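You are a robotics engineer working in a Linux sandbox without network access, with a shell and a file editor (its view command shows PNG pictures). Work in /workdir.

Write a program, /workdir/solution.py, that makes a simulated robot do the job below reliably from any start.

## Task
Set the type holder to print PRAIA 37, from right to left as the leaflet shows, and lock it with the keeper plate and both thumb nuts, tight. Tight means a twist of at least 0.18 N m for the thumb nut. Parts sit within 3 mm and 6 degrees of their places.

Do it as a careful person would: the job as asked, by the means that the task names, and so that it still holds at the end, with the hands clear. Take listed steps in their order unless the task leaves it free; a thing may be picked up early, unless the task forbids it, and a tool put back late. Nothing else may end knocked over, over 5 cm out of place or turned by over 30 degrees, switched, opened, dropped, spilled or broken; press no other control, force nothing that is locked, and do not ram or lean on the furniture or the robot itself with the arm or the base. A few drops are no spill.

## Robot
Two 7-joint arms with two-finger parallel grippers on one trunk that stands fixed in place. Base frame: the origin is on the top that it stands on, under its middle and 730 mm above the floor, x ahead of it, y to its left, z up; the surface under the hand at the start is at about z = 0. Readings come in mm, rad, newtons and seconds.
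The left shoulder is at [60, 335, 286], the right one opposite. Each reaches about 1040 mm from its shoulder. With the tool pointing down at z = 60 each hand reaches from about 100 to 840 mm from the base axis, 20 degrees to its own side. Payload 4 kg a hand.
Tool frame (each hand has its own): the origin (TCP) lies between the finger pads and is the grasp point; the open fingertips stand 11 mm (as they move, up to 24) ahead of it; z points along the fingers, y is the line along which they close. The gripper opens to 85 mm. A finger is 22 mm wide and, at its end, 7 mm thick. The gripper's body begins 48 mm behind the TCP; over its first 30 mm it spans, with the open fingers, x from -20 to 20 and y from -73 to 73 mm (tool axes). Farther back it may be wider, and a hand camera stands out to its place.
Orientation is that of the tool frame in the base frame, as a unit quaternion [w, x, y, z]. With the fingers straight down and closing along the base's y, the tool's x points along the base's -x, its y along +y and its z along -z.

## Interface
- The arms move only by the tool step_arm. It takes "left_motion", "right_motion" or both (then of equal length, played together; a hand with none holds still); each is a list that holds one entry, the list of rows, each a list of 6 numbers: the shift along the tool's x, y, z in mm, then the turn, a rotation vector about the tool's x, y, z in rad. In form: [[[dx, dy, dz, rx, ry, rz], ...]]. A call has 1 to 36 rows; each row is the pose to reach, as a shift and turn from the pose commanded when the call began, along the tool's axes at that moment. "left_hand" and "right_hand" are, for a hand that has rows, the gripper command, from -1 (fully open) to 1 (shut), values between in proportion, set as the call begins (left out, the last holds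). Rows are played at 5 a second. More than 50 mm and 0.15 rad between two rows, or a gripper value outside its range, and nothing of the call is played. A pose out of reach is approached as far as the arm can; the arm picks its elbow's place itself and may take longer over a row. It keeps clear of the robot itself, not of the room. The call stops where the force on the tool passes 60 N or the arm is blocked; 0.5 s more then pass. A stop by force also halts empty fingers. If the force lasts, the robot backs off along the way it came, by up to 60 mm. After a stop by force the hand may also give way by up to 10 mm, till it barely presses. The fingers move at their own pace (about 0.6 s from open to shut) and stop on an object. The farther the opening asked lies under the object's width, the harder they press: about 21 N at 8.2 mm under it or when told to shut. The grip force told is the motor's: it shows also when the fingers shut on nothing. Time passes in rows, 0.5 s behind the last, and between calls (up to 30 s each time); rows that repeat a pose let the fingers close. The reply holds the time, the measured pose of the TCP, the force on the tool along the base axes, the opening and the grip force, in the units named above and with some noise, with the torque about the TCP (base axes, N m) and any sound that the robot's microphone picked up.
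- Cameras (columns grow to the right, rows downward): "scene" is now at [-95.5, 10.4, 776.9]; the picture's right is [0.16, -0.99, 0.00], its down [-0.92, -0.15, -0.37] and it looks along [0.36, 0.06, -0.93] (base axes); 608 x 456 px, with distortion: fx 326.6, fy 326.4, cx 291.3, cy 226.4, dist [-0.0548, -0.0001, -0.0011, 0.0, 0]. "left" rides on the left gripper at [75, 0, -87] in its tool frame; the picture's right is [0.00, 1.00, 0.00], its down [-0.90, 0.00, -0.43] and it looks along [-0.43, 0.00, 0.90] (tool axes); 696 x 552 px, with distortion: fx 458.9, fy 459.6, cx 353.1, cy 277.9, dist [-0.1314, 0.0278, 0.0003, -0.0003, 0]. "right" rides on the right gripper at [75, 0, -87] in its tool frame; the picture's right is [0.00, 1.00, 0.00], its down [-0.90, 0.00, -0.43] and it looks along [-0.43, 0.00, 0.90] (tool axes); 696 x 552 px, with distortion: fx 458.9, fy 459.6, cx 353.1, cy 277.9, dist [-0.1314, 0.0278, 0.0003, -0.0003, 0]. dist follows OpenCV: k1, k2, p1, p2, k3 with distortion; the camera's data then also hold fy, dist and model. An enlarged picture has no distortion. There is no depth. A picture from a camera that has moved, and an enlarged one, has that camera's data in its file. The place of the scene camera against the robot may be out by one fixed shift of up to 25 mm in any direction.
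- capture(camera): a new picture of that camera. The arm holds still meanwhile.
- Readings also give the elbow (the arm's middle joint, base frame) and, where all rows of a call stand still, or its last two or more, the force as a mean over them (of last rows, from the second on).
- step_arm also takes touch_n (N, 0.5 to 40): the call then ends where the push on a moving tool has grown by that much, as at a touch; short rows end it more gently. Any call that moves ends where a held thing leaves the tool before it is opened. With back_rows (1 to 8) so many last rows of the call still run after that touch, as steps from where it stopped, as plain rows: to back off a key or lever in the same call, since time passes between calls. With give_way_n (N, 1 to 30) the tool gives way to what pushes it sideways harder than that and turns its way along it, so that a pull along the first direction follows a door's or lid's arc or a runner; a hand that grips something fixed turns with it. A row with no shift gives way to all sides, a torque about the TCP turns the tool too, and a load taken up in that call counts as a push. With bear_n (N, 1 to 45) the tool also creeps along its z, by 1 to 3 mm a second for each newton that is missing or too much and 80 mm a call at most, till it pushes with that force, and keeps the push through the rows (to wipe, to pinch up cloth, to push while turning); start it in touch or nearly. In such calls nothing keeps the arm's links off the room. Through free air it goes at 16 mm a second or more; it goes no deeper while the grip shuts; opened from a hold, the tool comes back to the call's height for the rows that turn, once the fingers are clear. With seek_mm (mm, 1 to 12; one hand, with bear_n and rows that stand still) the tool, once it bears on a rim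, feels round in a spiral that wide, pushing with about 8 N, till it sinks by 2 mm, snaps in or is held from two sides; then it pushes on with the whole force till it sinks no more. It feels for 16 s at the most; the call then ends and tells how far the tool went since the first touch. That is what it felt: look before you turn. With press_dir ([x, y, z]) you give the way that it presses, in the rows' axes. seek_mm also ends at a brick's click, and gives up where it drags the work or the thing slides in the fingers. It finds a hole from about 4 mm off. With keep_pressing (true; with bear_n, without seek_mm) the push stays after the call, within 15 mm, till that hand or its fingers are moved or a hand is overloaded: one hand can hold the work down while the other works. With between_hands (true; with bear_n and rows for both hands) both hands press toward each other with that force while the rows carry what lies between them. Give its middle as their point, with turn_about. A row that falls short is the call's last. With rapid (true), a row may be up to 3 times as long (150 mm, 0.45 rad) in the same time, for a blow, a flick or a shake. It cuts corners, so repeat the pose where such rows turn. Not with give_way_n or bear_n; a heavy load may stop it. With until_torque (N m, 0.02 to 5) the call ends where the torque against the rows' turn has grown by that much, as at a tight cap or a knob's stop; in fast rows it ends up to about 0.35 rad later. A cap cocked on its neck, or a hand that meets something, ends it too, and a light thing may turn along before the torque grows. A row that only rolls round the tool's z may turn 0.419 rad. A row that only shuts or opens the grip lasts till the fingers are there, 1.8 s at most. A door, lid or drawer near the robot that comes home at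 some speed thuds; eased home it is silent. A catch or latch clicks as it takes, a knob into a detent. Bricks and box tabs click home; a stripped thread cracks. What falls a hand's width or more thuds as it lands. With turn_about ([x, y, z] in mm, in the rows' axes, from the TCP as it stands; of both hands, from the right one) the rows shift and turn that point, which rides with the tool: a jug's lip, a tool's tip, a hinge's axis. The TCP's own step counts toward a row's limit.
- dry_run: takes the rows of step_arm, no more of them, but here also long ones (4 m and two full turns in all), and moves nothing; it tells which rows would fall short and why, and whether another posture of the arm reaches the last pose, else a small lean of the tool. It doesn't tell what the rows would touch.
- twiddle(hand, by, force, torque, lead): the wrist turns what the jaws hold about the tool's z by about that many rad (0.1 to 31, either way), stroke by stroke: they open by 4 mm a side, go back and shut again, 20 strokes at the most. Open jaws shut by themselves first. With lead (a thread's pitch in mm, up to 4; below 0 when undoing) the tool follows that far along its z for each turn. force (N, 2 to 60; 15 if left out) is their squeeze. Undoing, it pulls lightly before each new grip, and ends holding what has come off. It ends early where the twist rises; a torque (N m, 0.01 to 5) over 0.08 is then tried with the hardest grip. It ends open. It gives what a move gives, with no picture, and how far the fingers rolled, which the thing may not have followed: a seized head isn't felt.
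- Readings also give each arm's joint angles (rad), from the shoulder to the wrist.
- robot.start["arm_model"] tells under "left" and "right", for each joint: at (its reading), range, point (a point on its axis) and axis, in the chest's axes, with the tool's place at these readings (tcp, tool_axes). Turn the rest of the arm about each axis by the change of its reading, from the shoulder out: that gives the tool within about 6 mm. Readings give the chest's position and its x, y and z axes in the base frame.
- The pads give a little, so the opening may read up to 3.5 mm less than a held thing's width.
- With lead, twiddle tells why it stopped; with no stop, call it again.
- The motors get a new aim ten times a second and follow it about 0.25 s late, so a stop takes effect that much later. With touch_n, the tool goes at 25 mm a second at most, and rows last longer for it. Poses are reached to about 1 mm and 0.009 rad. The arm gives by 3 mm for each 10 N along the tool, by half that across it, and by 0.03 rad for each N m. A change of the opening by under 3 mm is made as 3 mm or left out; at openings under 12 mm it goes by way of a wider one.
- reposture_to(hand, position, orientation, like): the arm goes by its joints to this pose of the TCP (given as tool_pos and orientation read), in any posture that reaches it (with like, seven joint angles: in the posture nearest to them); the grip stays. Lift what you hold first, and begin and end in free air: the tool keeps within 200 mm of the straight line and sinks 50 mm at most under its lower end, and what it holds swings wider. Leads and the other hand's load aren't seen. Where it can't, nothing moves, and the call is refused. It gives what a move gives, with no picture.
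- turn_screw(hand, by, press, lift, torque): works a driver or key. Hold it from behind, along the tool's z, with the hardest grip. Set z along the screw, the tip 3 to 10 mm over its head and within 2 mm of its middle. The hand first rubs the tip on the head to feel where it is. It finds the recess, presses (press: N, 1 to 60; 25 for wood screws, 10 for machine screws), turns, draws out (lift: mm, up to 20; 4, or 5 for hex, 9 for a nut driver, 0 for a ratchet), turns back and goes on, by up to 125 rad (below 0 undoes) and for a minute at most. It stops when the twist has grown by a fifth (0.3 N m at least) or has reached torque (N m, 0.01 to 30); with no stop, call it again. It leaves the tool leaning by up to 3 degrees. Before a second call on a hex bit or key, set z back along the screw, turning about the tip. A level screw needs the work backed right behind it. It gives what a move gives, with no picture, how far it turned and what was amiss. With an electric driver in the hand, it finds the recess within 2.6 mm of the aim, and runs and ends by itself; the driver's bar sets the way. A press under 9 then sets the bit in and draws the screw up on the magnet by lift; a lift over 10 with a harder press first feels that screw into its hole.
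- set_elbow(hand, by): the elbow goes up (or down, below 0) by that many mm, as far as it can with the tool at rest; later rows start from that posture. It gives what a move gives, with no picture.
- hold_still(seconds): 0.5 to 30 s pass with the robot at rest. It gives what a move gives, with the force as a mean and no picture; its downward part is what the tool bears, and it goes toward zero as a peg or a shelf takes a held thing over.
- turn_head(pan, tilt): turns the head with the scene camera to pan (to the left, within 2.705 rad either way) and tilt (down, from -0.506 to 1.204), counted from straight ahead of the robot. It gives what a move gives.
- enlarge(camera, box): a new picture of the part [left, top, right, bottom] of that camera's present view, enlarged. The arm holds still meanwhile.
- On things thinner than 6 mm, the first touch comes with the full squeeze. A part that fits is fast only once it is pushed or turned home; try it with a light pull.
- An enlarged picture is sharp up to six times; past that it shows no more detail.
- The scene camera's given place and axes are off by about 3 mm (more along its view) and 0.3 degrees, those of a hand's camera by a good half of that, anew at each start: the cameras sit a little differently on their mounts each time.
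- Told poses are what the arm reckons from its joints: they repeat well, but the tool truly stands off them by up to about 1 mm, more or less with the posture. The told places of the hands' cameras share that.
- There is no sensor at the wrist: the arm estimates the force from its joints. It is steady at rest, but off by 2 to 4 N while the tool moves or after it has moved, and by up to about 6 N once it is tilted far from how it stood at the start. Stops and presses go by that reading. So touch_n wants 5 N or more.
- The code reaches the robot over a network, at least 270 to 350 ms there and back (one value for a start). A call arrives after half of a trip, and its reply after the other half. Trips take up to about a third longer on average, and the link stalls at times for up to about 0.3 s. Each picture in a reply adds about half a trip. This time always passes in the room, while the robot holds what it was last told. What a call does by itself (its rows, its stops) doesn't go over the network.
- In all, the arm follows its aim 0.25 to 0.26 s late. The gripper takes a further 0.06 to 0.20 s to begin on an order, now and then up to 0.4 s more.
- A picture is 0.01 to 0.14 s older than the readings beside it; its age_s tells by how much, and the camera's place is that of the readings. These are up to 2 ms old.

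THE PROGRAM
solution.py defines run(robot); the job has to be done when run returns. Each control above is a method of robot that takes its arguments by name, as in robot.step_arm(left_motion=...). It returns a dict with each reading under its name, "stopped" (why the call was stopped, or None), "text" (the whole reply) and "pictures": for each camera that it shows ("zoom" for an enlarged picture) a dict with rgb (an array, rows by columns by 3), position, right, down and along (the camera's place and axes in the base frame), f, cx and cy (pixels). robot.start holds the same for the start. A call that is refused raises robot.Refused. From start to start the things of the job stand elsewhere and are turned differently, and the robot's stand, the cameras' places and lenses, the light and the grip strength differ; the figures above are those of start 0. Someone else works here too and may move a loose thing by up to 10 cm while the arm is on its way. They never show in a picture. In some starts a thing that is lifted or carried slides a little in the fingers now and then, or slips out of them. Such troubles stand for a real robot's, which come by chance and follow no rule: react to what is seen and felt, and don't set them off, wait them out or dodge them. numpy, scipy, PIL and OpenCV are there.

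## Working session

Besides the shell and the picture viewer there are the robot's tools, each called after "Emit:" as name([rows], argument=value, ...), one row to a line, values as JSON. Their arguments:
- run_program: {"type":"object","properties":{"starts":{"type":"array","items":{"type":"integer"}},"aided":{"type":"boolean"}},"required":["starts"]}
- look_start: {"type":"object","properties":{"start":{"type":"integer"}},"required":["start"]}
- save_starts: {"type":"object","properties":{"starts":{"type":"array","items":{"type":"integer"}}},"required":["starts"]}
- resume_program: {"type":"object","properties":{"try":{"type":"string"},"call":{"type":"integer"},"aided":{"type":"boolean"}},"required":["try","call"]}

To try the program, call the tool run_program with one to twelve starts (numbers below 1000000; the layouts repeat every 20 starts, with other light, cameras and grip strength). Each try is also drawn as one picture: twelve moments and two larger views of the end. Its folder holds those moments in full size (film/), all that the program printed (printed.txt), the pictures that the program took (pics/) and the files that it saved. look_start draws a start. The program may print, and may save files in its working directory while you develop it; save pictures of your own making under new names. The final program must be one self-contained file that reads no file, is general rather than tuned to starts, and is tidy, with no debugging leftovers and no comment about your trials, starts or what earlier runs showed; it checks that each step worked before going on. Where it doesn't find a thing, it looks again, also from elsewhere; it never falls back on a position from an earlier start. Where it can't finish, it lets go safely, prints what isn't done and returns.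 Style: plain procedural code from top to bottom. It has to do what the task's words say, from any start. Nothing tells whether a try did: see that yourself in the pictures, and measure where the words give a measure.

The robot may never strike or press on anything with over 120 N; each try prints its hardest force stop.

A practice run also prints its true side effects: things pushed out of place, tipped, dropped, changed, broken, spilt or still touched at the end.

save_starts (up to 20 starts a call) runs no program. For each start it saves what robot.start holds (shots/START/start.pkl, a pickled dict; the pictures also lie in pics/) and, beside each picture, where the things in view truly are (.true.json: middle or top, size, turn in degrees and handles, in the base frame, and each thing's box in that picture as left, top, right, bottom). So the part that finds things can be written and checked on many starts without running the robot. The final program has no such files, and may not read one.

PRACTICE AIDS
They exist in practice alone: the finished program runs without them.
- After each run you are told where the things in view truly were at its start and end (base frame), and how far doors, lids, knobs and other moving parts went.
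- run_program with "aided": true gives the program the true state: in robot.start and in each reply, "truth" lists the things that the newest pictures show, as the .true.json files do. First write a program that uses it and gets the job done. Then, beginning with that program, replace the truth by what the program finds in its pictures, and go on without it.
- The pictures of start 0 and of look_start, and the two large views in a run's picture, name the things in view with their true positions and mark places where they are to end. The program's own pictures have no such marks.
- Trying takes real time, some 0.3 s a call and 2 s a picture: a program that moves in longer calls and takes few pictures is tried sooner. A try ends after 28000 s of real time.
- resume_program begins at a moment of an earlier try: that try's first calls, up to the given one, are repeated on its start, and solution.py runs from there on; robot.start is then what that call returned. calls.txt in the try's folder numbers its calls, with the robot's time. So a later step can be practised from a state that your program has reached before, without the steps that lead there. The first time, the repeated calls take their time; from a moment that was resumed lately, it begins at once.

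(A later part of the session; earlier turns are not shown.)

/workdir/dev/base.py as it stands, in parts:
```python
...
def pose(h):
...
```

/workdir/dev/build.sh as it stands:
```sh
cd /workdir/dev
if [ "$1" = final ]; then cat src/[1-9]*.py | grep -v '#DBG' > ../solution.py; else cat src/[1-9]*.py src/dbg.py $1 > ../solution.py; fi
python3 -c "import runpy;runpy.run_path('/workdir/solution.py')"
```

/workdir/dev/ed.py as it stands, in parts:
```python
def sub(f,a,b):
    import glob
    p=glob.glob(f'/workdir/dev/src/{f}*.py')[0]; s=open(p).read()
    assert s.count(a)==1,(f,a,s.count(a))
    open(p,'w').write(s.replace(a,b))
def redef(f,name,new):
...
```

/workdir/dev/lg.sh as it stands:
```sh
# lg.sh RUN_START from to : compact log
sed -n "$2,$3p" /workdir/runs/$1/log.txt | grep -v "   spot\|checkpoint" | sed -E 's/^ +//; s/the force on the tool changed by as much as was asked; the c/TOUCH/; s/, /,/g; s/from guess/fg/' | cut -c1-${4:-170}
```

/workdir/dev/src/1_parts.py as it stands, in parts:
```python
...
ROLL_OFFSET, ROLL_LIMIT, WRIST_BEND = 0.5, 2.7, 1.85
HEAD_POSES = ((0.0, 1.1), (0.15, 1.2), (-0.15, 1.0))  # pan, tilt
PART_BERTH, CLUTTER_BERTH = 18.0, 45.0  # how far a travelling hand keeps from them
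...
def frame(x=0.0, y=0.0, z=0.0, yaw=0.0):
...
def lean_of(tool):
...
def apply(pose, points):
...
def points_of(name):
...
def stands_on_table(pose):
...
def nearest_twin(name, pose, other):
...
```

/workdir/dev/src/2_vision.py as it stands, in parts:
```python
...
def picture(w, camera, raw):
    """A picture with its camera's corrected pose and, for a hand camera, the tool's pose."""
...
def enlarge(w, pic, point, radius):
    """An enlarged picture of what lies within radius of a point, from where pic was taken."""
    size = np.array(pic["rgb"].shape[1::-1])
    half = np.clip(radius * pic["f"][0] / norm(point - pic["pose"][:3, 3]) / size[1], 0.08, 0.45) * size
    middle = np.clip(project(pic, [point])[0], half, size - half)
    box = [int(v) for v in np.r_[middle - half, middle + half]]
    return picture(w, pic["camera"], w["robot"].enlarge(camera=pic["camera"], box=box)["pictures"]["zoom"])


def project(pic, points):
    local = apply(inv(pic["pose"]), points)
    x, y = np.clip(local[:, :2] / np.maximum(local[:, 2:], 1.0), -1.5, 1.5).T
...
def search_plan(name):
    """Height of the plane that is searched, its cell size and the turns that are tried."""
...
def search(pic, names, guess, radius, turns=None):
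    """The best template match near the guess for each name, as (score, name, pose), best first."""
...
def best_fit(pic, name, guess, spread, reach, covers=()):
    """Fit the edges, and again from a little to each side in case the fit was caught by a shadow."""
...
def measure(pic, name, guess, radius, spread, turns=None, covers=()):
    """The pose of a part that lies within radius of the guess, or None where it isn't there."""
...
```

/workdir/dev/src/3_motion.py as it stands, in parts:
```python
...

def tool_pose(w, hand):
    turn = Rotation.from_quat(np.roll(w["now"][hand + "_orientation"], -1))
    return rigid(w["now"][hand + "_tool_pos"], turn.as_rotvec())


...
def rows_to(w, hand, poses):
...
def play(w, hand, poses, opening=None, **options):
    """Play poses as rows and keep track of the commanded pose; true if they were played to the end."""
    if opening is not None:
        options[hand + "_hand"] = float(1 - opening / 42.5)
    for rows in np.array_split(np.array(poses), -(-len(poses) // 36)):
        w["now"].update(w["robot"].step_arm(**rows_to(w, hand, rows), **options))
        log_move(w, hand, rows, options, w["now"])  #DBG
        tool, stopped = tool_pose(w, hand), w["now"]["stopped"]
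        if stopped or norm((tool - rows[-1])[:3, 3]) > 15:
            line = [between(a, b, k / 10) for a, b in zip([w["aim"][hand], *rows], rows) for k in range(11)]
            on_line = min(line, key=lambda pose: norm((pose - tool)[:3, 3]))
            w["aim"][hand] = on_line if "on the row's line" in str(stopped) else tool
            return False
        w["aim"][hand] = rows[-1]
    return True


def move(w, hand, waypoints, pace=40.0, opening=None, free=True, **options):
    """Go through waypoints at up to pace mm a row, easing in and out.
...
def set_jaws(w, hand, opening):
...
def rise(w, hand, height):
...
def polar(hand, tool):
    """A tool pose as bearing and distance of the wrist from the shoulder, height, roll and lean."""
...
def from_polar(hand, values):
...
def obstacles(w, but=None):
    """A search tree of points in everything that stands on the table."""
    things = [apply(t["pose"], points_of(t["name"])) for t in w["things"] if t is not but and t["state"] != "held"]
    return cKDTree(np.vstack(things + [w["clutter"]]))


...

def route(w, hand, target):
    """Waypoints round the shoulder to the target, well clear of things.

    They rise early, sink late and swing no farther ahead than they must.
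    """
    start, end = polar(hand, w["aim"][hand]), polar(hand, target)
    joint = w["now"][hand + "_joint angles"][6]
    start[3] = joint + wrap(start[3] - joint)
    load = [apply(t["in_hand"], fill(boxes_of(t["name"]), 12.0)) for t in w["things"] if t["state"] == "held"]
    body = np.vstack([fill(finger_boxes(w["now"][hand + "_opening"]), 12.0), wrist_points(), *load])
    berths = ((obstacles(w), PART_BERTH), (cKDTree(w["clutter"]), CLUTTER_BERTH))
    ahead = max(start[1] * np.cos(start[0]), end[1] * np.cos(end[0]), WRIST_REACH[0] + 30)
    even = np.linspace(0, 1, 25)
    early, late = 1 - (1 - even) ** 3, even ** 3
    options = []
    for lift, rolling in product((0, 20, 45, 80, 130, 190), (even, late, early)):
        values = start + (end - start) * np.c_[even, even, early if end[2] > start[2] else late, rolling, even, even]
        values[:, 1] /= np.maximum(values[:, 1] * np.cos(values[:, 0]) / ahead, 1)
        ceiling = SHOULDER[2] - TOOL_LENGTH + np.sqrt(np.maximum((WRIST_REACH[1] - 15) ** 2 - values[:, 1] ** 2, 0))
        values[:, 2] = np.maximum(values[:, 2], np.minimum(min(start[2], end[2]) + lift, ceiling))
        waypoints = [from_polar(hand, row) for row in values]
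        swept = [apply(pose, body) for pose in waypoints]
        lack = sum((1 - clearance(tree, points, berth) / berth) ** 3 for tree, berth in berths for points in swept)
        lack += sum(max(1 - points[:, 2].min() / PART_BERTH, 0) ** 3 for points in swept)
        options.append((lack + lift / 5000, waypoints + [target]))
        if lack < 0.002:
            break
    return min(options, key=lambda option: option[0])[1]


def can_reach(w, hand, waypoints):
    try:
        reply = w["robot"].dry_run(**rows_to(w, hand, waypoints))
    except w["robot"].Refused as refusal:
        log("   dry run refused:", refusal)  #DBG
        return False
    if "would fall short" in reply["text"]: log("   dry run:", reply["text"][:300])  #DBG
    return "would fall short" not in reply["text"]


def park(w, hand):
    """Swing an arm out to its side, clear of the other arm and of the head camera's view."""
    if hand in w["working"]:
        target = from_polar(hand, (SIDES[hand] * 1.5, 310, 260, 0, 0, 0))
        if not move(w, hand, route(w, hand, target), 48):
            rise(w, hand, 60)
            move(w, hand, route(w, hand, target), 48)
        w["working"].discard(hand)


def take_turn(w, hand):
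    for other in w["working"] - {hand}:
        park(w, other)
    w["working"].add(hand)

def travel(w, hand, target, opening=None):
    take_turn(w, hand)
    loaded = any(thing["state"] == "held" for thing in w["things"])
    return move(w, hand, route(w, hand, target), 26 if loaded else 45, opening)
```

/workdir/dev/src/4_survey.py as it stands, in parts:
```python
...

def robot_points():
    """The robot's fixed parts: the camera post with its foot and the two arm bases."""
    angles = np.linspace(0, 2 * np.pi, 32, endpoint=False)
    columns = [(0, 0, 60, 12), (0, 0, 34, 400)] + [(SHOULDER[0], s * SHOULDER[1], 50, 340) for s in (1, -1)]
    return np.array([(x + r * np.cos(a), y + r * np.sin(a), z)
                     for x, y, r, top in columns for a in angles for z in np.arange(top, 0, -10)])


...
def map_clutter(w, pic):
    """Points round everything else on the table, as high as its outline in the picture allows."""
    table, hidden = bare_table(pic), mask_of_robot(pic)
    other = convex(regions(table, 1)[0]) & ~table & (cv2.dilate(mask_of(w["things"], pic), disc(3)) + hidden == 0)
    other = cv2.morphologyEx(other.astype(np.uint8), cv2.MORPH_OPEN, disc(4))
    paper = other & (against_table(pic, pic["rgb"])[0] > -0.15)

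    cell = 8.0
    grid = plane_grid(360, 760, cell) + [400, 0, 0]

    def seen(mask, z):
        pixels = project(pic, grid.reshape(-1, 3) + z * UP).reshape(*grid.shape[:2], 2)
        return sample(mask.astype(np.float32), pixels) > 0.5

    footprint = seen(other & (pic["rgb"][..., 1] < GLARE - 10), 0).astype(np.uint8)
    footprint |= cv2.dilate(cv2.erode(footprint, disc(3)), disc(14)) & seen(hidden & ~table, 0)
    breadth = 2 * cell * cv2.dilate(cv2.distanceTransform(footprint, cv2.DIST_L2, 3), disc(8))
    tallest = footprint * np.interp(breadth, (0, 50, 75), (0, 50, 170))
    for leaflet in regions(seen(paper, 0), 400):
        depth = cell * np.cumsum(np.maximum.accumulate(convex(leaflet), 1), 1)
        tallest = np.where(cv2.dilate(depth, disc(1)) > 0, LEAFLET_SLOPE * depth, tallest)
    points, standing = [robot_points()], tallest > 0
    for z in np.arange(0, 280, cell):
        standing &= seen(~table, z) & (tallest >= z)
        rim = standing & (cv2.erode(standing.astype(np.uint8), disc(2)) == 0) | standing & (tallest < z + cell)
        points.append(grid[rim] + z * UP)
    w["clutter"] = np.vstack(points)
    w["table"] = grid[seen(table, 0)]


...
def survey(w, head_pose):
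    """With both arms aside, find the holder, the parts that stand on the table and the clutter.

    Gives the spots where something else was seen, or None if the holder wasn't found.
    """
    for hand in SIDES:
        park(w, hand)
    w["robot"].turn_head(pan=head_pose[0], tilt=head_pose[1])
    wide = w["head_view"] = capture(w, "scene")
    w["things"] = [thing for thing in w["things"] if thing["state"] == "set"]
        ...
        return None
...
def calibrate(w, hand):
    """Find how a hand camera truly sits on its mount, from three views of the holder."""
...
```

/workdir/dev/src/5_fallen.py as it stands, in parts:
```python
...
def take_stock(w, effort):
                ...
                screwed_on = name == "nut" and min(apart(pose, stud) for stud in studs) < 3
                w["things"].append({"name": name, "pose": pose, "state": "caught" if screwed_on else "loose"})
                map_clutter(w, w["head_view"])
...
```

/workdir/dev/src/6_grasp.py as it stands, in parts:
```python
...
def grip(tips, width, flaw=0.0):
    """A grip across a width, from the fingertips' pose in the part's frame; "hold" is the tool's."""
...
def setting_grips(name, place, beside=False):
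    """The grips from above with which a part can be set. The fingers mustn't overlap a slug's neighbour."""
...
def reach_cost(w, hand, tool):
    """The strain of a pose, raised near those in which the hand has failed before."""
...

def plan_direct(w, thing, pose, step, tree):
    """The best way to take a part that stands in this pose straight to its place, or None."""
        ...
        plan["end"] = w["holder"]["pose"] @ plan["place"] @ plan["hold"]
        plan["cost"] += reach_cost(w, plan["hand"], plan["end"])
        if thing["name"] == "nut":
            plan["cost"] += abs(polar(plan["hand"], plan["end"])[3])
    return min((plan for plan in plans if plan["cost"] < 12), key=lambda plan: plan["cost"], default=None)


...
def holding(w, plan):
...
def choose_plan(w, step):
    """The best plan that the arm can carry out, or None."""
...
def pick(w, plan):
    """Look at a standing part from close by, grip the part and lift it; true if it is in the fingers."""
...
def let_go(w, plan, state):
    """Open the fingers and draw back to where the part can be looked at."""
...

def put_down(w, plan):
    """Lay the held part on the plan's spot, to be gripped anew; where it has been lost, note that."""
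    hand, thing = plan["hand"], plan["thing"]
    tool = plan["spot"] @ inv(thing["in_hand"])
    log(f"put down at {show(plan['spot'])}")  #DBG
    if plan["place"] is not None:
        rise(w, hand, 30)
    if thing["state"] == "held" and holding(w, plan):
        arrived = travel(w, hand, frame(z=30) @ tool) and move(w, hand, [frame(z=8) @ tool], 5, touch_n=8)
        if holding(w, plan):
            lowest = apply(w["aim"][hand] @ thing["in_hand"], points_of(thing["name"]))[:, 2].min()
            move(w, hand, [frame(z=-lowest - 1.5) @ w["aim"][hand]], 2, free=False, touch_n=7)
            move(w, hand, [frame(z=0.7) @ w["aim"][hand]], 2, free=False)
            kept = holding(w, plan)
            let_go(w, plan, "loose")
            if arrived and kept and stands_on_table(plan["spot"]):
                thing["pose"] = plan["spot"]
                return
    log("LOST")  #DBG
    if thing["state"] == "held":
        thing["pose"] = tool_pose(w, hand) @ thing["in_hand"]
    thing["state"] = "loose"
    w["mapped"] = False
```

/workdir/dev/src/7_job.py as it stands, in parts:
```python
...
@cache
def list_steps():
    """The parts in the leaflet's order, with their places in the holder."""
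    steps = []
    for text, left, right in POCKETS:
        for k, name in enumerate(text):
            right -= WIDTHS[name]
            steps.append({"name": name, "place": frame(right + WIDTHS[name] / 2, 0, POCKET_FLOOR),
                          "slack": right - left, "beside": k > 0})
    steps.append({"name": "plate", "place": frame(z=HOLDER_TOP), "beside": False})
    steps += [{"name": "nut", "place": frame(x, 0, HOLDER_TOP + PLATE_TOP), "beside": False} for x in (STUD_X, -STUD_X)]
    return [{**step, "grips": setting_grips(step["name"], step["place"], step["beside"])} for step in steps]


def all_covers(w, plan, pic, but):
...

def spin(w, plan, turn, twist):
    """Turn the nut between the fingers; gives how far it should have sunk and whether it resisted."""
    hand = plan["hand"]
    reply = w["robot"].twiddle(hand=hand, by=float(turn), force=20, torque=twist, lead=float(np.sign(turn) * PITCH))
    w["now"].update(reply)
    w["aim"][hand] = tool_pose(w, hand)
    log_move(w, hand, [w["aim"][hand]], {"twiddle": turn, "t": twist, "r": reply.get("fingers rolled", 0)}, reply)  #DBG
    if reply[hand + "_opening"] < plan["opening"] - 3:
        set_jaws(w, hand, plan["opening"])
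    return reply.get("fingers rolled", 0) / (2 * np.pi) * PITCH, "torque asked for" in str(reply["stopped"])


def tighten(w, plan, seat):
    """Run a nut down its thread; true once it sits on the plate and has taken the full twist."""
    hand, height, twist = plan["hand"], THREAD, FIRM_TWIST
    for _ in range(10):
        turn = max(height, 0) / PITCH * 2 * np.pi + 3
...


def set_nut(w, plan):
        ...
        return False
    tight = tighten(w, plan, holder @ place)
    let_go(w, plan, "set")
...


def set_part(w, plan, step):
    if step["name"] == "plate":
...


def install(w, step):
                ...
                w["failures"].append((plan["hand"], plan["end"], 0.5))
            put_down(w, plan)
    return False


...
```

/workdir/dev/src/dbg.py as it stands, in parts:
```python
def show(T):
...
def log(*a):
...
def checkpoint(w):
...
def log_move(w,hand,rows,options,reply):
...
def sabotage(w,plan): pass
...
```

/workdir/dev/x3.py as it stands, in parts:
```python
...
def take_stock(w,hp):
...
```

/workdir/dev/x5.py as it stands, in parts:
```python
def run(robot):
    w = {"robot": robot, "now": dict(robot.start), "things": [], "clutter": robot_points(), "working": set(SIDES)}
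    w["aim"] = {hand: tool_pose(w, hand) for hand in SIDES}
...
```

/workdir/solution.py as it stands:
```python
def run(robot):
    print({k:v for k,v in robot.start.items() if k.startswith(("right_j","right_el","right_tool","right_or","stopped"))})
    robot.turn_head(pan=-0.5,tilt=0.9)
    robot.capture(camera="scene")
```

```bash
cd /workdir; cat dev/ed.py; python3 - <<'E'
import sys; sys.path.insert(0,'/workdir/dev'); from ed import *
sub('1_','''HEAD_POSES =''','''PARKED_JOINTS = [-1.5, 0.2, 0.0, 1.8, 0.0, 1.1, 0.0]  # of either arm, with its elbow up
LOWEST_ELBOW = 450.0
HEAD_POSES =''')
sub('3_','''def tool_pose(w, hand):''','''def command(w, control, **arguments):
    """Call a control that the robot may refuse, and keep its readings; true if it was carried out."""
    try:
        w["now"].update(getattr(w["robot"], control)(**arguments))
    except w["robot"].Refused as refusal:  #DBG
        log("   REFUSED", control, refusal)  #DBG
        return False  #DBG
    except w["robot"].Refused:
        return False
    log(f"      {control} t{w['now']['clock']} elbows {w['now']['left_elbow']} {w['now']['right_elbow']}", w["now"]["stopped"] or "")  #DBG
    return True


def tool_pose(w, hand):''')
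sub('3_','''    return cKDTree(np.vstack(things + [w["clutter"]]))''','''    return cKDTree(np.vstack(things + [w["clutter"], robot_points()]))''')
redef('3_','can_reach','')
sub('3_','''def route(w, hand, target):''','''def can_reach(w, hand, waypoints):
    try:
        reply = w["robot"].dry_run(**rows_to(w, hand, waypoints))
    except w["robot"].Refused:
        log("   dry run refused")  #DBG
        return False
    if "would fall short" in reply["text"]: log("   dry run:", reply["text"][:300])  #DBG
    return "would fall short" not in reply["text"]


def route(w, hand, target):''')
sub('3_','''    return min(options, key=lambda option: option[0])[1]''','''    options.sort(key=lambda option: option[0])
    fair = [waypoints for lack, waypoints in options if lack < options[0][0] + 0.15]
    return next((waypoints for waypoints in fair if len(fair) == 1 or can_reach(w, hand, waypoints)), fair[0])''')
redef('3_','park','''def park(w, hand):
    """Swing an arm out to its side, elbow up, clear of the other arm and of the head camera's view."""
    if hand in w["working"]:
        target = from_polar(hand, (SIDES[hand] * 1.5, 370, 260, 0, 0, 0))
        if not follow_route(w, hand, target):
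            rise(w, hand, 60)
            follow_route(w, hand, target)
        if w["aim"][hand][2, 3] > target[2, 3] - 40:
            command(w, "reposture_to", hand=hand, like=PARKED_JOINTS, position=target[:3, 3].tolist(),
                    orientation=np.roll(Rotation.from_matrix(target[:3, :3]).as_quat(), 1).tolist())
            w["aim"][hand] = tool_pose(w, hand)
        w["working"].discard(hand)
''')
sub('3_','''def park(w, hand):''','''def follow_route(w, hand, target, opening=None):
    """Go to a pose. A leaning tool draws the elbow down, so it goes in stages with the elbow raised between them."""
    pace = 26 if any(thing["state"] == "held" for thing in w["things"]) else 45
    leaning = max(lean_of(target), lean_of(w["aim"][hand])) > 0.3
    for stage in np.array_split(route(w, hand, target), 4 if leaning else 1):
        if not move(w, hand, stage, pace, opening):
            return False
        if w["now"][hand + "_elbow"][2] < LOWEST_ELBOW:
            command(w, "set_elbow", hand=hand, by=LOWEST_ELBOW + 80 - w["now"][hand + "_elbow"][2])
    return True


def park(w, hand):''')
redef('3_','travel','''def travel(w, hand, target, opening=None):
    take_turn(w, hand)
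    return follow_route(w, hand, target, opening)
''')
sub('4_','''def robot_points():''','''@cache
def robot_points():''')
sub('4_','''points, standing = [robot_points()], tallest > 0''','''points, standing = [], tallest > 0''')
sub('7_','''"clutter": robot_points()''','''"clutter": np.empty((0, 3))''')
E
sed -i "s/ j7 {reply\[hand+'_joint angles'\]\[6\]}\"/ j7 {reply[hand+'_joint angles'][6]} e {reply[hand+'_elbow'][2]:.0f}\"/; s/('TEXT '+reply\['text'\]\[:260\].replace('\\\\n',' '))/('SHORT '+' '.join(l for l in reply['text'].split('\\\\n') if 'reach' in l)[50:200])/" dev/src/dbg.py; grep -n "SHORT" dev/src/dbg.py | cut -c1-600; python3 -c "
import scipy,numpy as np;print(scipy.__version__,np.__version__)
from scipy.spatial import cKDTree
print(cKDTree(np.empty((0,3))).query(np.ones((2,3)),distance_upper_bound=4))"; bash dev/build.sh; grep -n -B3 -A3 "^def follow_route" solution.py
```

```text
def sub(f,a,b):
    import glob
    p=glob.glob(f'/workdir/dev/src/{f}*.py')[0]; s=open(p).read()
    assert s.count(a)==1,(f,a,s.count(a))
    open(p,'w').write(s.replace(a,b))
def redef(f,name,new):
    import glob,re
    p=glob.glob(f'/workdir/dev/src/{f}*.py')[0]; s=open(p).read()
    a=s.index(f'def {name}(')
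    m=re.search(r'\n\n\n(?=\S)',s[a:])
    b=a+m.end() if m else len(s)
    open(p,'w').write(s[:a]+(new.strip('\n')+'\n\n\n' if new else '')+s[b:])
26:    log(f"      > t{reply['clock']} {hand[0]} n{len(rows)} {[round(v,2) for v in options.values()]} at {reply[hand+'_tool_pos']} err {err.round(1).tolist()} F {reply[hand+'_wrist_force']} o {reply[hand+'_opening']} g {reply[hand+'_gripper_force']} j7 {reply[hand+'_joint angles'][6]} e {reply[hand+'_elbow'][2]:.0f}", ('STOP '+st.split('): ')[-1][:60]) if st else '', ('SHORT '+' '.join(l for l in reply['text'].split('\n') if 'reach' in l)[50:200]) if not st and norm(err)>15 else '')
1.16.1 2.3.5
(array([inf, inf]), array([0, 0]))
704-    return next((waypoints for waypoints in fair if len(fair) == 1 or can_reach(w, hand, waypoints)), fair[0])
705-
706-
707:def follow_route(w, hand, target, opening=None):
708-    """Go to a pose. A leaning tool draws the elbow down, so it goes in stages with the elbow raised between them."""
709-    pace = 26 if any(thing["state"] == "held" for thing in w["things"]) else 45
710-    leaning = max(lean_of(target), lean_of(w["aim"][hand])) > 0.3
```

```bash
cd /workdir; python3 - <<'E'
import sys; sys.path.insert(0,'/workdir/dev'); from ed import *
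sub('3_','''    log(f"      {control} t{''','''    if control in ("set_elbow", "reposture_to"): log(f"      {control} t{''')
sub('3_','''        w["now"].update(w["robot"].step_arm(**rows_to(w, hand, rows), **options))
''','''        if not command(w, "step_arm", **rows_to(w, hand, rows), **options):
            return False
''')
sub('4_','''    w["robot"].turn_head(pan=head_pose[0], tilt=head_pose[1])''','''    command(w, "turn_head", pan=head_pose[0], tilt=head_pose[1])''')
sub('2_','''    return picture(w, pic["camera"], w["robot"].enlarge(camera=pic["camera"], box=box)["pictures"]["zoom"])''','''    try:
        return picture(w, pic["camera"], w["robot"].enlarge(camera=pic["camera"], box=box)["pictures"]["zoom"])
    except w["robot"].Refused:
        log("   REFUSED enlarge", box)  #DBG
        return pic''')
redef('7_','spin','''def spin(w, plan, turn, twist):
    """Turn the nut between the fingers; gives how far it should have sunk and whether it resisted."""
    hand, now = plan["hand"], w["now"]
    if not command(w, "twiddle", hand=hand, by=float(turn), force=20, torque=twist, lead=float(np.sign(turn) * PITCH)):
        return 0.0, False
    w["aim"][hand] = tool_pose(w, hand)
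    log_move(w, hand, [w["aim"][hand]], {"twiddle": turn, "t": twist, "r": now.get("fingers rolled", 0)}, now)  #DBG
    sunk, resisted = now.pop("fingers rolled", 0) / (2 * np.pi) * PITCH, "torque asked for" in str(now["stopped"])
    if now[hand + "_opening"] < plan["opening"] - 3:
        set_jaws(w, hand, plan["opening"])
    return sunk, resisted
''')
redef('6_','put_down','''def put_down(w, plan):
    """Lay the held part on the plan's spot, or else back where it was; where it has been lost, note that."""
    hand, thing = plan["hand"], plan["thing"]
    tool = plan["spot"] @ inv(thing["in_hand"])
    log(f"put down at {show(plan['spot'])}")  #DBG
    if plan["place"] is not None:
        rise(w, hand, 30)
    if thing["state"] == "held" and holding(w, plan):
        arrived = travel(w, hand, frame(z=30) @ tool) and move(w, hand, [frame(z=8) @ tool], 5, touch_n=8)
        if holding(w, plan) and not arrived:
            rise(w, hand, 20)
            travel(w, hand, frame(z=30) @ plan["tool"])
        if holding(w, plan):
            lowest = apply(w["aim"][hand] @ thing["in_hand"], points_of(thing["name"]))[:, 2].min()
            move(w, hand, [frame(z=-lowest - 1.5) @ w["aim"][hand]], 2, free=False, touch_n=7)
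            move(w, hand, [frame(z=0.7) @ w["aim"][hand]], 2, free=False)
            kept = holding(w, plan)
            let_go(w, plan, "loose")
            if arrived and kept and stands_on_table(plan["spot"]):
                thing["pose"] = plan["spot"]
                return
    log("LOST")  #DBG
    if thing["state"] == "held":
        thing["pose"] = tool_pose(w, hand) @ thing["in_hand"]
    thing["state"] = "loose"
    w["mapped"] = False
''')
redef('7_','list_steps','''def list_steps():
    """The parts in the leaflet's order, each with the grips that take it to its place in the holder."""
    steps = []
    for text, left, right in POCKETS:
        for k, name in enumerate(text):
            right -= WIDTHS[name]
            place = frame(right + WIDTHS[name] / 2, 0, POCKET_FLOOR)
            steps.append({"name": name, "grips": setting_grips(name, place, beside=k > 0), "slack": right - left})
    steps.append({"name": "plate", "grips": setting_grips("plate", frame(z=HOLDER_TOP))})
    for x in (STUD_X, -STUD_X):
        steps.append({"name": "nut", "grips": setting_grips("nut", frame(x, 0, HOLDER_TOP + PLATE_TOP))})
    return steps
''')
E
grep -n 'step\["' dev/src/*.py | grep -v '"name"\|"grips"\|"slack"'; bash dev/build.sh final; awk 'length>120{print NR": "$0}' solution.py; wc -l solution.py
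```

```text
1045:     odds = np.maximum(votes - 1.0, 0) ** 3 * (known.query(cells)[0] > 3) * np.exp(-norm((cells - spot)[:, :2], axis=1) / 25)
1152:         return [grip(frame(along, (a + b) / 2, height, heading) @ DOWN, b - a, (abs(along) + abs(a + b)) / 30 + height / 3)
1628 solution.py
```

```bash
cd /workdir; python3 - <<'E'
import sys; sys.path.insert(0,'/workdir/dev'); from ed import *
sub('5_','''    odds = np.maximum(votes - 1.0, 0) ** 3 * (known.query(cells)[0] > 3) * np.exp(-norm((cells - spot)[:, :2], axis=1) / 25)
''','''    nearness = np.exp(-norm((cells - spot)[:, :2], axis=1) / 25)
    odds = np.maximum(votes - 1.0, 0) ** 3 * (known.query(cells)[0] > 3) * nearness
''')
sub('6_','''        return [grip(frame(along, (a + b) / 2, height, heading) @ DOWN, b - a, (abs(along) + abs(a + b)) / 30 + height / 3)
                for along, (a, b), height, heading in product((0, 12, -12, 24, -24), spans, (1.5, 3), (0, np.pi))]''','''        return [grip(frame(x, (a + b) / 2, z, heading) @ DOWN, b - a, (abs(x) + abs(a + b)) / 30 + z / 3)
                for x, (a, b), z, heading in product((0, 12, -12, 24, -24), spans, (1.5, 3), (0, np.pi))]''')
sub('5_','"caught" if screwed_on','"on stud" if screwed_on')
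sub('6_','''def plan_direct(''','''def setting_cost(w, plan):
    """How awkward it is to set a part by a plan; for a nut the wrist needs room to roll either way."""
    roll = polar(plan["hand"], plan["end"])[3] if plan["thing"]["name"] == "nut" else 0
    return reach_cost(w, plan["hand"], plan["end"]) + abs(roll)


def plan_direct(''')
sub('6_','''        plan["cost"] += reach_cost(w, plan["hand"], plan["end"])
        if thing["name"] == "nut":
            plan["cost"] += abs(polar(plan["hand"], plan["end"])[3])
''','''        plan["cost"] += setting_cost(w, plan)
''')
sub('7_','''def tighten(w, plan, seat):
    """Run a nut down its thread; true once it sits on the plate and has taken the full twist."""
    hand, height, twist = plan["hand"], THREAD, FIRM_TWIST
''','''def tighten(w, plan, seat, height):
    """Run a nut down its thread from a height; true once it sits on the plate and has taken the full twist."""
    hand, twist = plan["hand"], FIRM_TWIST
''')
sub('7_','''tighten(w, plan, holder @ place)''','''tighten(w, plan, holder @ place, THREAD)''')
sub('7_','''def set_part(''','''def finish_nut(w, thing, step):
    """Take hold again of a nut that was found on its stud, and tighten it."""
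    seat = frame(*thing["pose"][:2, 3], HOLDER_TOP + PLATE_TOP)
    plans = [{**choice, "hand": hand, "thing": thing, "end": seat @ choice["hold"]}
             for hand, choice in product(sorted(w["calibrated"]), step["grips"])]
    plan = min(plans, key=lambda plan: setting_cost(w, plan))
    hand, height = plan["hand"], max((thing["pose"] - seat)[2, 3], 0)
    thing["in_hand"] = inv(plan["hold"])
    w["failures"].append((hand, plan["end"], 2))
    tight = False
    if travel(w, hand, frame(z=height + 45) @ plan["end"], plan["opening"]):
        tight = move(w, hand, [frame(z=height) @ plan["end"]], 5, touch_n=8) and tighten(w, plan, seat, height)
        let_go(w, plan, "set" if tight else "on stud")
    w["mapped"] = False
    return tight


def set_part(''')
redef('7_','install','''def carry_out(w, plan, step):
    """Pick a part up and set it, or put it down where the plan says; true if it is then in its place."""
    if not pick(w, plan):
        return False
    sabotage(w, plan)  #DBG
    if plan["place"] is not None:
        if set_part(w, plan, step):
            return True
        w["failures"].append((plan["hand"], plan["end"], 0.5))
    put_down(w, plan)
    return False


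def install(w, step):
    """Get one part into its place, looking again and trying again where something goes amiss."""
    fruitless = 0
    for _ in range(ATTEMPTS):
        checkpoint(w)  #DBG
        if not w["mapped"]:
            w["mapped"] = take_stock(w, max(fruitless - 1, 0))
        on_stud = [thing for thing in w["things"] if thing["state"] == "on stud" and step["name"] == "nut"]
        plan = choose_plan(w, step) if w["mapped"] and not on_stud else None
        if on_stud:
            if finish_nut(w, on_stud[0], step):
                return True
        elif plan is None:
            fruitless, w["mapped"] = fruitless + 1, False
            if fruitless > len(HEAD_POSES):
                break
        elif plan["hand"] not in w["calibrated"]:
            w["mapped"] = calibrate(w, plan["hand"])
        elif carry_out(w, plan, step):
            return True
    return False
''')
E
cat > dev/x6.py <<'E'

_tighten=tighten
COUNT=[0]
def tighten(w,plan,seat,height):
    COUNT[0]+=1
    if COUNT[0]==1:
        spin(w,plan,15,RUNNING_TWIST); return False
    if COUNT[0]==3:
        return False
    return _tighten(w,plan,seat,height)
E
cat > dev/ev.sh <<'E'
# ev.sh RUN : notable events of every start of a run
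for d in /workdir/runs/$1_start*; do echo "== $(basename $d) min elbow $(grep -oE ' e [0-9]+' $d/log.txt | sort -k2 -n | head -1)"; grep -E "^pick|STOP|LOST|outline|SHORT|REFUSED|set_elbow" $d/log.txt | grep -v "twist at the wrist" | sed -E 's/ +> //; s/ F \[[^]]*\]//; s/ g [0-9.]+ j7 [-0-9.]+//; s/polar.*//; s/the force on the tool changed by as much.*/TOUCH/; s/the held thing left.*/LEFT/; s/, /,/g; s/^ +//' | grep -v "^pick .* flaw 0.00 direct True" | grep -v "\[7\].*TOUCH" | cut -c1-${2:-150}; done
E
bash dev/build.sh x6.py
```

```text
(no output)
```

Emit:
run_program(starts=[15,16,48], aided=true)

```text
start 15: the program ran to its end; ended at 1451 s after 564 calls; force stops 0; side effects: none; picture: runs/026_start15/film.png
truly, at the start (base frame, mm): type holder middle [376.0, 23.0, 23.0], turned -92.0 degrees; letter p slug middle [99.0, 16.0, 12.0], turned 107.0 degrees; letter r slug middle [112.0, -182.0, 12.0], turned -81.0 degrees; letter a slug middle [113.0, 69.0, 12.0], turned 151.0 degrees; letter i slug middle [197.0, -275.0, 12.0], turned 70.0 degrees; letter a slug middle [292.0, 248.0, 12.0], turned 34.0 degrees; figure three slug middle [223.0, 165.0, 12.0], turned -61.0 degrees; figure seven slug middle [216.0, -147.0, 12.0], turned 53.0 degrees; keeper plate middle [212.0, 24.0, 4.0], turned -108.0 degrees; thumb nut middle [267.0, -135.0, 8.0], turned -60.0 degrees; thumb nut middle [297.0, -241.0, 8.0], turned 141.0 degrees; heel tip middle [310.0, -417.0, 135.0], turned -90.0 degrees; heel lift middle [310.0, -418.0, 126.0], turned -90.0 degrees; heel trim middle [310.0, -418.0, 118.0], turned -90.0 degrees; cracked heel block middle [310.0, -418.0, 101.0], turned -90.0 degrees; lasted sandal middle [310.0, -508.0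, 74.0], turned -90.0 degrees
truly, at the end (base frame, mm): type holder middle [376.0, 23.0, 23.0], turned -92.0 degrees; letter p slug middle [329.0, -28.0, 26.0], turned -92.0 degrees; letter r slug middle [330.0, -12.0, 26.0], turned -92.0 degrees; letter a slug middle [330.0, 5.0, 26.0], turned -92.0 degrees; letter i slug middle [331.0, 20.0, 26.0], turned 88.0 degrees; letter a slug middle [332.0, 36.0, 26.0], turned -92.0 degrees; figure three slug middle [333.0, 63.0, 26.0], turned -92.0 degrees; figure seven slug middle [333.0, 78.0, 26.0], turned -92.0 degrees; keeper plate middle [331.0, 25.0, 26.0], turned -92.0 degrees; thumb nut middle [328.0, -59.0, 38.0], turned -120.0 degrees; thumb nut middle [334.0, 109.0, 38.0], turned 149.0 degrees; scrap tray middle [270.0, -745.0, 15.0], turned -90.0 degrees; lasted sandal middle [310.0, -508.0, 74.0], turned -90.0 degrees; heeling cradle middle [310.0, -505.0, 48.0], turned -90.0 degrees; heel tip middle [310.0, -417.0, 135.0], turned -90.0 degrees; heel lift middle [310.0, -418.0, 126.0], turned -90.0 degrees
set 10 picks 19 lost 4 touch 3

start 16: the program ran to its end; ended at 998 s after 366 calls; force stops 0; side effects: none; picture: runs/026_start16/film.png
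truly, at the start (base frame, mm): type holder middle [424.0, 25.0, 23.0], turned -86.0 degrees; letter p slug middle [218.0, 207.0, 12.0], turned -2.0 degrees; letter r slug middle [233.0, -246.0, 12.0], turned 110.0 degrees; letter a slug middle [383.0, 216.0, 12.0], turned -107.0 degrees; letter i slug middle [325.0, -158.0, 12.0], turned 126.0 degrees; letter a slug middle [306.0, -113.0, 12.0], turned -11.0 degrees; figure three slug middle [268.0, 234.0, 12.0], turned 125.0 degrees; figure seven slug middle [204.0, -35.0, 12.0], turned 48.0 degrees; keeper plate middle [265.0, 20.0, 4.0], turned -85.0 degrees; thumb nut middle [456.0, -129.0, 8.0], turned 22.0 degrees; thumb nut middle [453.0, -250.0, 8.0], turned 15.0 degrees; heel tip middle [360.0, -418.0, 135.0], turned -90.0 degrees; heel lift middle [360.0, -418.0, 126.0], turned -90.0 degrees; heel trim middle [360.0, -418.0, 118.0], turned -90.0 degrees; cracked heel block middle [360.0, -418.0, 101.0], turned -90.0 degrees; foil die leaflet middle [635.0, 196.0, 133.0], turned -91.0 degrees
truly, at the end (base frame, mm): type holder middle [424.0, 25.0, 23.0], turned -86.0 degrees; letter p slug middle [382.0, -31.0, 26.0], turned -86.0 degrees; letter r slug middle [381.0, -16.0, 26.0], turned -86.0 degrees; letter a slug middle [378.0, 33.0, 26.0], turned -86.0 degrees; letter i slug middle [379.0, 17.0, 26.0], turned 94.0 degrees; letter a slug middle [380.0, 2.0, 26.0], turned -86.0 degrees; figure three slug middle [376.0, 59.0, 26.0], turned -86.0 degrees; figure seven slug middle [375.0, 75.0, 26.0], turned -86.0 degrees; keeper plate middle [379.0, 21.0, 26.0], turned -86.0 degrees; thumb nut middle [384.0, -62.0, 38.0], turned 7.0 degrees; thumb nut middle [373.0, 105.0, 38.0], turned 45.0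 degrees; scrap tray middle [320.0, -745.0, 15.0], turned -90.0 degrees; lasted sandal middle [360.0, -508.0, 74.0], turned -90.0 degrees; heeling cradle middle [360.0, -505.0, 48.0], turned -90.0 degrees; heel tip middle [360.0, -418.0, 135.0], turned -90.0 degrees; heel lift middle [360.0, -418.0, 126.0], turned -90.0 degrees
set 10 picks 13 lost 2 touch 1

start 48: the program ran to its end; ended at 1066 s after 374 calls; force stops 0; side effects: none; picture: runs/026_start48/film.png
truly, at the start (base frame, mm): type holder middle [343.0, -55.0, 23.0], turned 91.0 degrees; letter p slug middle [177.0, 129.0, 12.0], turned -149.0 degrees; letter r slug middle [451.0, -162.0, 12.0], turned 168.0 degrees; letter a slug middle [142.0, -126.0, 12.0], turned -134.0 degrees; letter i slug middle [364.0, -321.0, 12.0], turned -156.0 degrees; letter a slug middle [249.0, 111.0, 12.0], turned -49.0 degrees; figure three slug middle [132.0, -73.0, 12.0], turned -34.0 degrees; figure seven slug middle [191.0, -315.0, 12.0], turned 174.0 degrees; keeper plate middle [210.0, -89.0, 4.0], turned -88.0 degrees; thumb nut middle [340.0, -217.0, 8.0], turned -68.0 degrees; thumb nut middle [417.0, -232.0, 8.0], turned -9.0 degrees; heel tip middle [310.0, -467.0, 135.0], turned -90.0 degrees; heel lift middle [310.0, -467.0, 126.0], turned -90.0 degrees; heel trim middle [310.0, -467.0, 118.0], turned -90.0 degrees; cracked heel block middle [310.0, -468.0, 101.0], turned -90.0 degrees; lasted sandal middle [310.0, -558.0, 74.0], turned -90.0 degrees
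truly, at the end (base frame, mm): type holder middle [343.0, -55.0, 23.0], turned 91.0 degrees; letter p slug middle [388.0, -1.0, 26.0], turned 91.0 degrees; letter r slug middle [388.0, -16.0, 26.0], turned 91.0 degrees; letter a slug middle [389.0, -66.0, 26.0], turned 91.0 degrees; letter i slug middle [389.0, -49.0, 26.0], turned -89.0 degrees; letter a slug middle [388.0, -34.0, 26.0], turned 91.0 degrees; figure three slug middle [389.0, -91.0, 26.0], turned 91.0 degrees; figure seven slug middle [390.0, -106.0, 26.0], turned 91.0 degrees; keeper plate middle [389.0, -54.0, 26.0], turned -89.0 degrees; thumb nut middle [387.0, 30.0, 38.0], turned -111.0 degrees; thumb nut middle [390.0, -138.0, 38.0], turned -33.0 degrees; lasted sandal middle [310.0, -558.0, 74.0], turned -90.0 degrees; scrap tray middle [270.0, -795.0, 15.0], turned -90.0 degrees; heel tip middle [310.0, -467.0, 135.0], turned -90.0 degrees; heel lift middle [310.0, -467.0, 126.0], turned -90.0 degrees; heel trim middle [310.0, -467.0, 118.0], turned -90.0 degrees
set 10 picks 12 lost 2 touch 5
```

```bash
cd /workdir; bash dev/ev.sh 026
```

```text
== 026_start15 min elbow  e 360
t14.0 r n18 [] at [289.4,-611.5,277.3] err [203.2,87.6,17.3] o 85.2 e 616  SHORT arm can: row 11 (row 11: joint 1 at its end (1 is at the shoulder); s
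t17.3 r n9 [] at [279.3,-619.6,337.6] err [193.1,79.5,77.6] o 85.2 e 645  SHORT arm can: row 2 (row 2: joint 1 at its end (1 is at the shoulder); shor
outline P quality 0.78 middle [99.  16.4 13.4] tilt 0 z [0. 0. 1.] x [ 0.3  -0.95  0.  ] low 0.6
pick P left cost 0.81 width 15.0 flaw 0.21 direct False 
outline P quality 0.77 middle [98.8 16.2 13.2] tilt 1 z [ 0.01 -0.01  1.  ] x [-0.31  0.95  0.01] low 0.2
pick P right cost 0.66 width 15.0 flaw 0.21 direct False 
outline P quality 0.74 middle [98.9 16.4 13.2] tilt 0 z [-0.01  0.    1.  ] x [-0.3   0.95 -0.  ] low 0.3
pick P left cost 1.48 width 15.0 flaw 0.62 direct False 
set_elbow t242.5 elbows [402.9,301.9,528.0] [55.0,-415.1,698.0] 
t261.9 l n7 [] at [396.7,240.4,83.6] err [-1.1,-2.0,17.2] o 0.0 e 474 STOP LEFT
LOST
outline P quality 0.81 middle [370.4 255.6  11.8] tilt 179 z [ 0.01 -0.01 -1.  ] x [ 0.56  0.83 -0.  ] low -1.1
pick P left cost 0.70 width 15.0 flaw 0.17 direct False 
set_elbow t341.2 elbows [166.0,665.1,517.0] [55.0,-415.1,698.0] 
LOST
outline P quality 0.73 middle [365.5 288.5  12. ] tilt 102 z [ 0.43 -0.88 -0.21] x [-0.9  -0.44  0.  ] low -0.5
pick P left cost 1.32 width 15.0 flaw 0.24 direct False 
set_elbow t428.4 elbows [157.8,680.1,499.0] [55.0,-415.1,698.0] 
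pick P left cost 0.33 width 15.0 flaw 0.21 direct False 
pick A right cost 0.71 width 20.0 flaw 0.31 direct False 
pick 7 right cost 0.59 width 20.0 flaw 0.40 direct False 
LOST
outline nut quality 0.71 middle [327.7 -58.8  41.6] tilt 1 z [0.01 0.01 1.  ] x [-0.64  0.77 -0.  ] low 33.5
LOST
outline nut quality 0.79 middle [334.4 109.3  44. ] tilt 1 z [-0.   -0.02  1.  ] x [0.05 1.   0.02] low 35.8
== 026_start16 min elbow  e 457
pick P right cost 0.47 width 15.0 flaw 0.21 direct False 
pick R left cost 0.74 width 20.0 flaw 0.36 direct False 
pick 3 right cost 0.59 width 15.8 flaw 0.21 direct False 
LOST
outline nut quality 0.67 middle [384.6 -61.7  41.6] tilt 1 z [-0.01 -0.01  1.  ] x [-0.99  0.17 -0.01] low 33.4
LOST
outline nut quality 0.81 middle [373.7 105.7  43.9] tilt 1 z [-0.01 -0.01  1.  ] x [-0.07  1.    0.01] low 35.8
== 026_start48 min elbow  e 450
pick P right cost 0.66 width 20.0 flaw 0.40 direct False 
pick A left cost 1.15 width 18.0 flaw 0.21 direct False 
LOST
outline nut quality 0.77 middle [387.5  29.   41.1] tilt 2 z [-0.    0.03  1.  ] x [ 0.97 -0.25  0.01] low 32.8
LOST
outline nut quality 0.70 middle [ 389.7 -138.8   43.9] tilt 1 z [-0.01  0.01  1.  ] x [-0.63  0.77 -0.01] low 35.7
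```

```bash
cd /workdir; n=$(grep -n "^pick P" runs/026_start15/log.txt | head -1 | cut -d: -f1); bash dev/lg.sh 026_start15 $((n-1)) $((n+4)) 200;  n=$(grep -n "^pick P" runs/026_start15/log.txt | sed -n 2p | cut -d: -f1); bash dev/lg.sh 026_start15 $((n-1)) $((n+3)) 200; n=$(grep -n "^pick P" runs/026_start15/log.txt | sed -n 3p | cut -d: -f1); bash dev/lg.sh 026_start15 $((n)) $((n+22)) 170; grep -n " e 3[0-9][0-9]" runs/026_start15/log.txt | cut -c1-150
```

```text
outline P quality 0.78 middle [99.  16.4 13.4] tilt 0 z [0. 0. 1.] x [ 0.3  -0.95  0.  ] low 0.6
pick P left cost 0.81 width 15.0 flaw 0.21 direct False polar [-1.26,310.62,31.73,-2.07,-0.05,0.17] to [-0.92,583.1,31.11,-1.72,-0.05,0.17]
> t72.2 l n5 [0.44] at [91.4,14.5,82.8] err [0.0,0.4,0.3] F [-0.7,-0.4,0.0] o 24.4 g 0.1 j7 -1.513 e 667  
measure P: L score 0.64 share 0.27 [99.04 16.09 0.79 | -0.1 -0.2 -70.77] fg [0.31 0.03 0.17 | 0.1 -0.1 1.89]
> t79.6 l n24 [] at [87.2,698.5,259.4] err [1.0,-0.6,-0.6] F [0.9,0.5,0.2] o 24.4 g 0.1 j7 0.688 e 695  
pick P right cost 0.66 width 15.0 flaw 0.21 direct False polar [1.31,373.36,31.46,-1.49,-0.04,0.18] to [0.51,405.73,31.11,-0.69,-0.05,0.17]
> t146.0 r n10 [0.44] at [92.1,12.2,81.9] err [0.2,-0.7,-0.4] F [1.4,0.3,1.8] o 24.4 g 0.0 j7 -1.1 e 648  
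measure P: 7 score 0.67 share 0.95 [99.06 16.24 0.50 | 0.1 -0.3 107.25] fg [-0.26 -0.38 0.12 | -0.4 0.5 -1.12]
pick P left cost 1.48 width 15.0 flaw 0.62 direct False polar [-0.94,327.22,37.02,1.4,-0.16,0.49] to [-0.08,487.24,36.6,2.25,-0.16,0.5]
> t232.8 l n8 [0.44] at [155.8,37.3,124.2] err [-0.0,0.4,0.3] F [0.9,1.0,-0.3] o 24.0 g 0.1 j7 -1.141 e 668  
> t235.6 l n9 [0.44] at [150.7,29.8,115.9] err [0.4,-0.3,0.0] F [0.7,1.0,0.1] o 24.0 g 0.0 j7 -0.37 e 611  
> t238.1 l n8 [0.44] at [147.1,29.0,96.6] err [0.0,0.2,-0.4] F [0.2,0.0,1.4] o 24.0 g 0.1 j7 0.267 e 519  
> t240.4 l n7 [0.44] at [145.8,30.8,68.5] err [0.3,-0.3,-0.4] F [0.6,0.6,0.2] o 24.0 g 0.0 j7 0.86 e 414  
set_elbow t242.5 elbows [402.9,301.9,528.0] [55.0,-415.1,698.0] 
measure P: P score 0.88 share 1.00 [99.24 16.23 0.53 | -0.1 0.0 107.40] fg [-0.20 -0.24 0.16 | 0.3 -0.1 -0.03]
> t247.2 l n7 [12,0.44] at [105.9,19.3,61.1] err [-0.9,0.7,0.5] F [1.0,0.7,-0.3] o 24.0 g 0.1 j7 1.185 e 533  
> t249.5 l n7 [8] at [107.0,18.4,36.7] err [0.2,-0.2,-0.4] F [-0.5,-0.4,-0.3] o 24.0 g 0.1 j7 1.178 e 520  
> t251.2 l n2 [1.0] at [107.1,18.4,36.9] err [0.2,-0.1,-0.0] F [-0.9,0.4,0.0] o 14.8 g 42.7 j7 1.183 e 519  
> t252.9 l n4 [] at [106.8,18.1,67.2] err [-0.1,-0.4,0.3] F [0.7,-0.6,-3.1] o 14.8 g 42.6 j7 1.196 e 535  
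put down at [390.00 240.00 0.00 | 0.0 0.0 107.42]
> t255.6 l n6 [] at [188.6,39.7,86.4] err [0.4,0.3,0.0] F [-0.4,0.2,-1.6] o 14.8 g 42.6 j7 1.269 e 530  
> t257.9 l n7 [] at [280.9,93.9,86.5] err [0.1,0.1,0.1] F [-1.1,-1.4,-1.1] o 14.8 g 42.3 j7 1.403 e 520  
> t260.1 l n6 [] at [351.2,166.0,86.1] err [0.3,0.2,-0.3] F [-1.0,-0.4,-1.5] o 14.8 g 42.2 j7 1.667 e 499  
> t261.9 l n7 [] at [396.7,240.4,83.6] err [-1.1,-2.0,17.2] F [1.2,0.0,-0.5] o 0.0 g 33.3 j7 2.033 e 474 STOP the held thing left the tool; the commanded pose is now the 
LOST
> t265.0 l n10 [] at [383.1,433.6,185.4] err [-0.0,0.6,-0.2] F [0.0,-1.9,-0.9] o 0.0 g 33.4 j7 1.646 e 602  
> t268.1 l n11 [] at [294.0,602.9,243.2] err [0.2,-0.1,0.2] F [1.3,-1.0,-1.1] o 0.0 g 33.8 j7 1.201 e 667  
> t270.7 l n9 [] at [182.6,683.0,258.9] err [0.2,0.3,0.5] F [2.4,-0.3,-1.5] o 0.0 g 33.6 j7 0.789 e 689  
> t273.2 l n8 [] at [86.6,699.3,260.8] err [0.4,0.2,0.8] F [1.6,1.5,-0.3] o 0.0 g 33.9 j7 0.436 e 697  
reposture_to t274.5 elbows [38.9,416.0,696.9] [55.0,-415.1,698.0] 
193:      > t424.4 l n7 [] at [352.4, 345.9, 52.8] err [0.4, -0.2, 0.1] F [1.1, 0.0, 1.1] o 14.8 g 43.1 j7 1.7 e 360  
```

```bash
cd /workdir; grep -nE " (7[3-5]|14[6-8])\.[0-9] s" runs/026_start15/calls.txt; ls runs/026_start15/pics | grep -v json | sed -n 1,40p | tr '\n' ' '
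```

```text
32:32 73.2 s enlarge
63:63 146.0 s step_arm
64:64 146.5 s capture
65:65 147.0 s enlarge
000_left.png 000_right.png 000_scene.png 011_scene.png 012_zoom.png 013_zoom.png 014_zoom.png 015_zoom.png 016_zoom.png 018_zoom.png 019_zoom.png 022_left.png 024_left.png 027_left.png 030_left.png 032_left.png 035_left.png 040_left.png 041_zoom.png 046_scene.png 047_zoom.png 048_zoom.png 049_zoom.png 050_zoom.png 051_zoom.png 053_zoom.png 054_zoom.png 055_zoom.png 058_left.png 060_left.png 063_left.png 071_right.png 073_right.png 076_right.png 080_right.png 081_zoom.png 087_scene.png 088_zoom.png 089_zoom.png 090_zoom.png 
```

```bash
cd /workdir; python3 -c "
import cv2,numpy as np
a=[cv2.resize(cv2.imread(f'runs/026_start15/pics/{n}.png'),(464,368)) for n in ('040_left','041_zoom','081_zoom')]
cv2.imwrite('dev/a.png',np.hstack(a))"
```

```text
(no output)
```

View /workdir/dev/a.png

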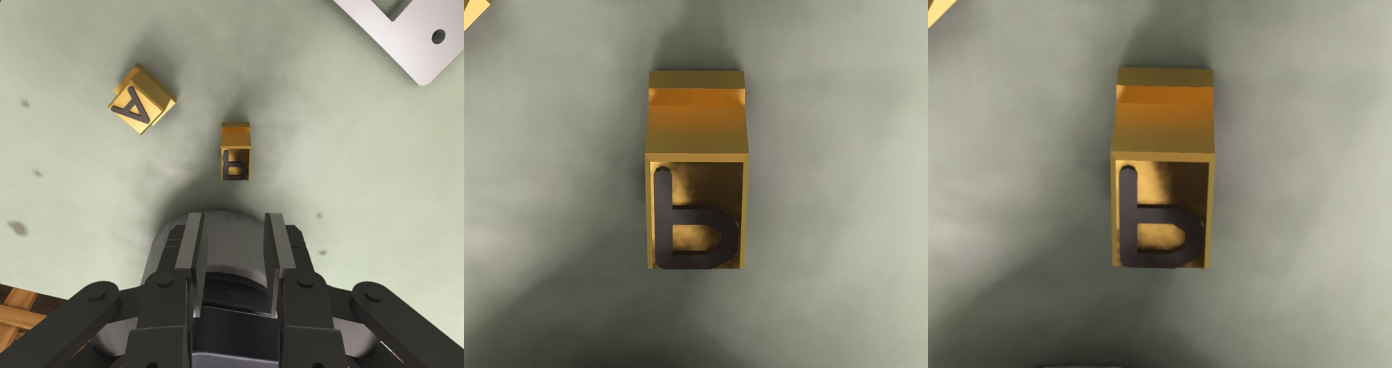

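```bash
cd /workdir; python3 - <<'E'
import sys; sys.path.insert(0,'/workdir/dev'); from ed import *
redef('2_','measure','''def measure(pic, name, guess, radius, spread, turns=None, covers=()):
    """The pose of a part that lies within radius of the guess, or None where it isn't there."""
    rivals = tuple(GLYPHS) if name in GLYPHS and turns is None else (name,)
    _, found, match = search(pic, rivals, guess, radius, turns)[0]
    reach = 2 * search_plan(name)[1]
    starts = [(guess, 1.5), (guess, reach), (match, reach)]
    if found != name:
        starts.append((guess @ frame(yaw=np.pi), 1.5))
    fits = [best_fit(pic, name, start, spread, reach, covers) for start, reach in starts]
    pose, share = max(fits, key=lambda fit: fit[1])
    log(f"   measure {name}: {found} score {_:.2f} share {share:.2f} {show(pose)} from guess {show(inv(guess) @ pose)}")  #DBG
    enough = 0.85 if found != name else 0.75 if name == "plate" else 0.6
    return nearest_twin(name, pose, guess) if share > enough else None
''')
E
grep -h "measure " runs/*/log.txt | awk '{gsub(":","",$2); if ($2!=$3) print $2,$3,$5,$7}' | sort -k4 -n -r | head -8; bash dev/build.sh
```

```text
P L 0.65 0.95
P 7 0.67 0.95
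P 4 0.66 0.90
P L 0.64 0.27
R L 0.50 0.01
R L 0.56 0.00
P L 0.55 0.00
P L 0.55 0.00
```

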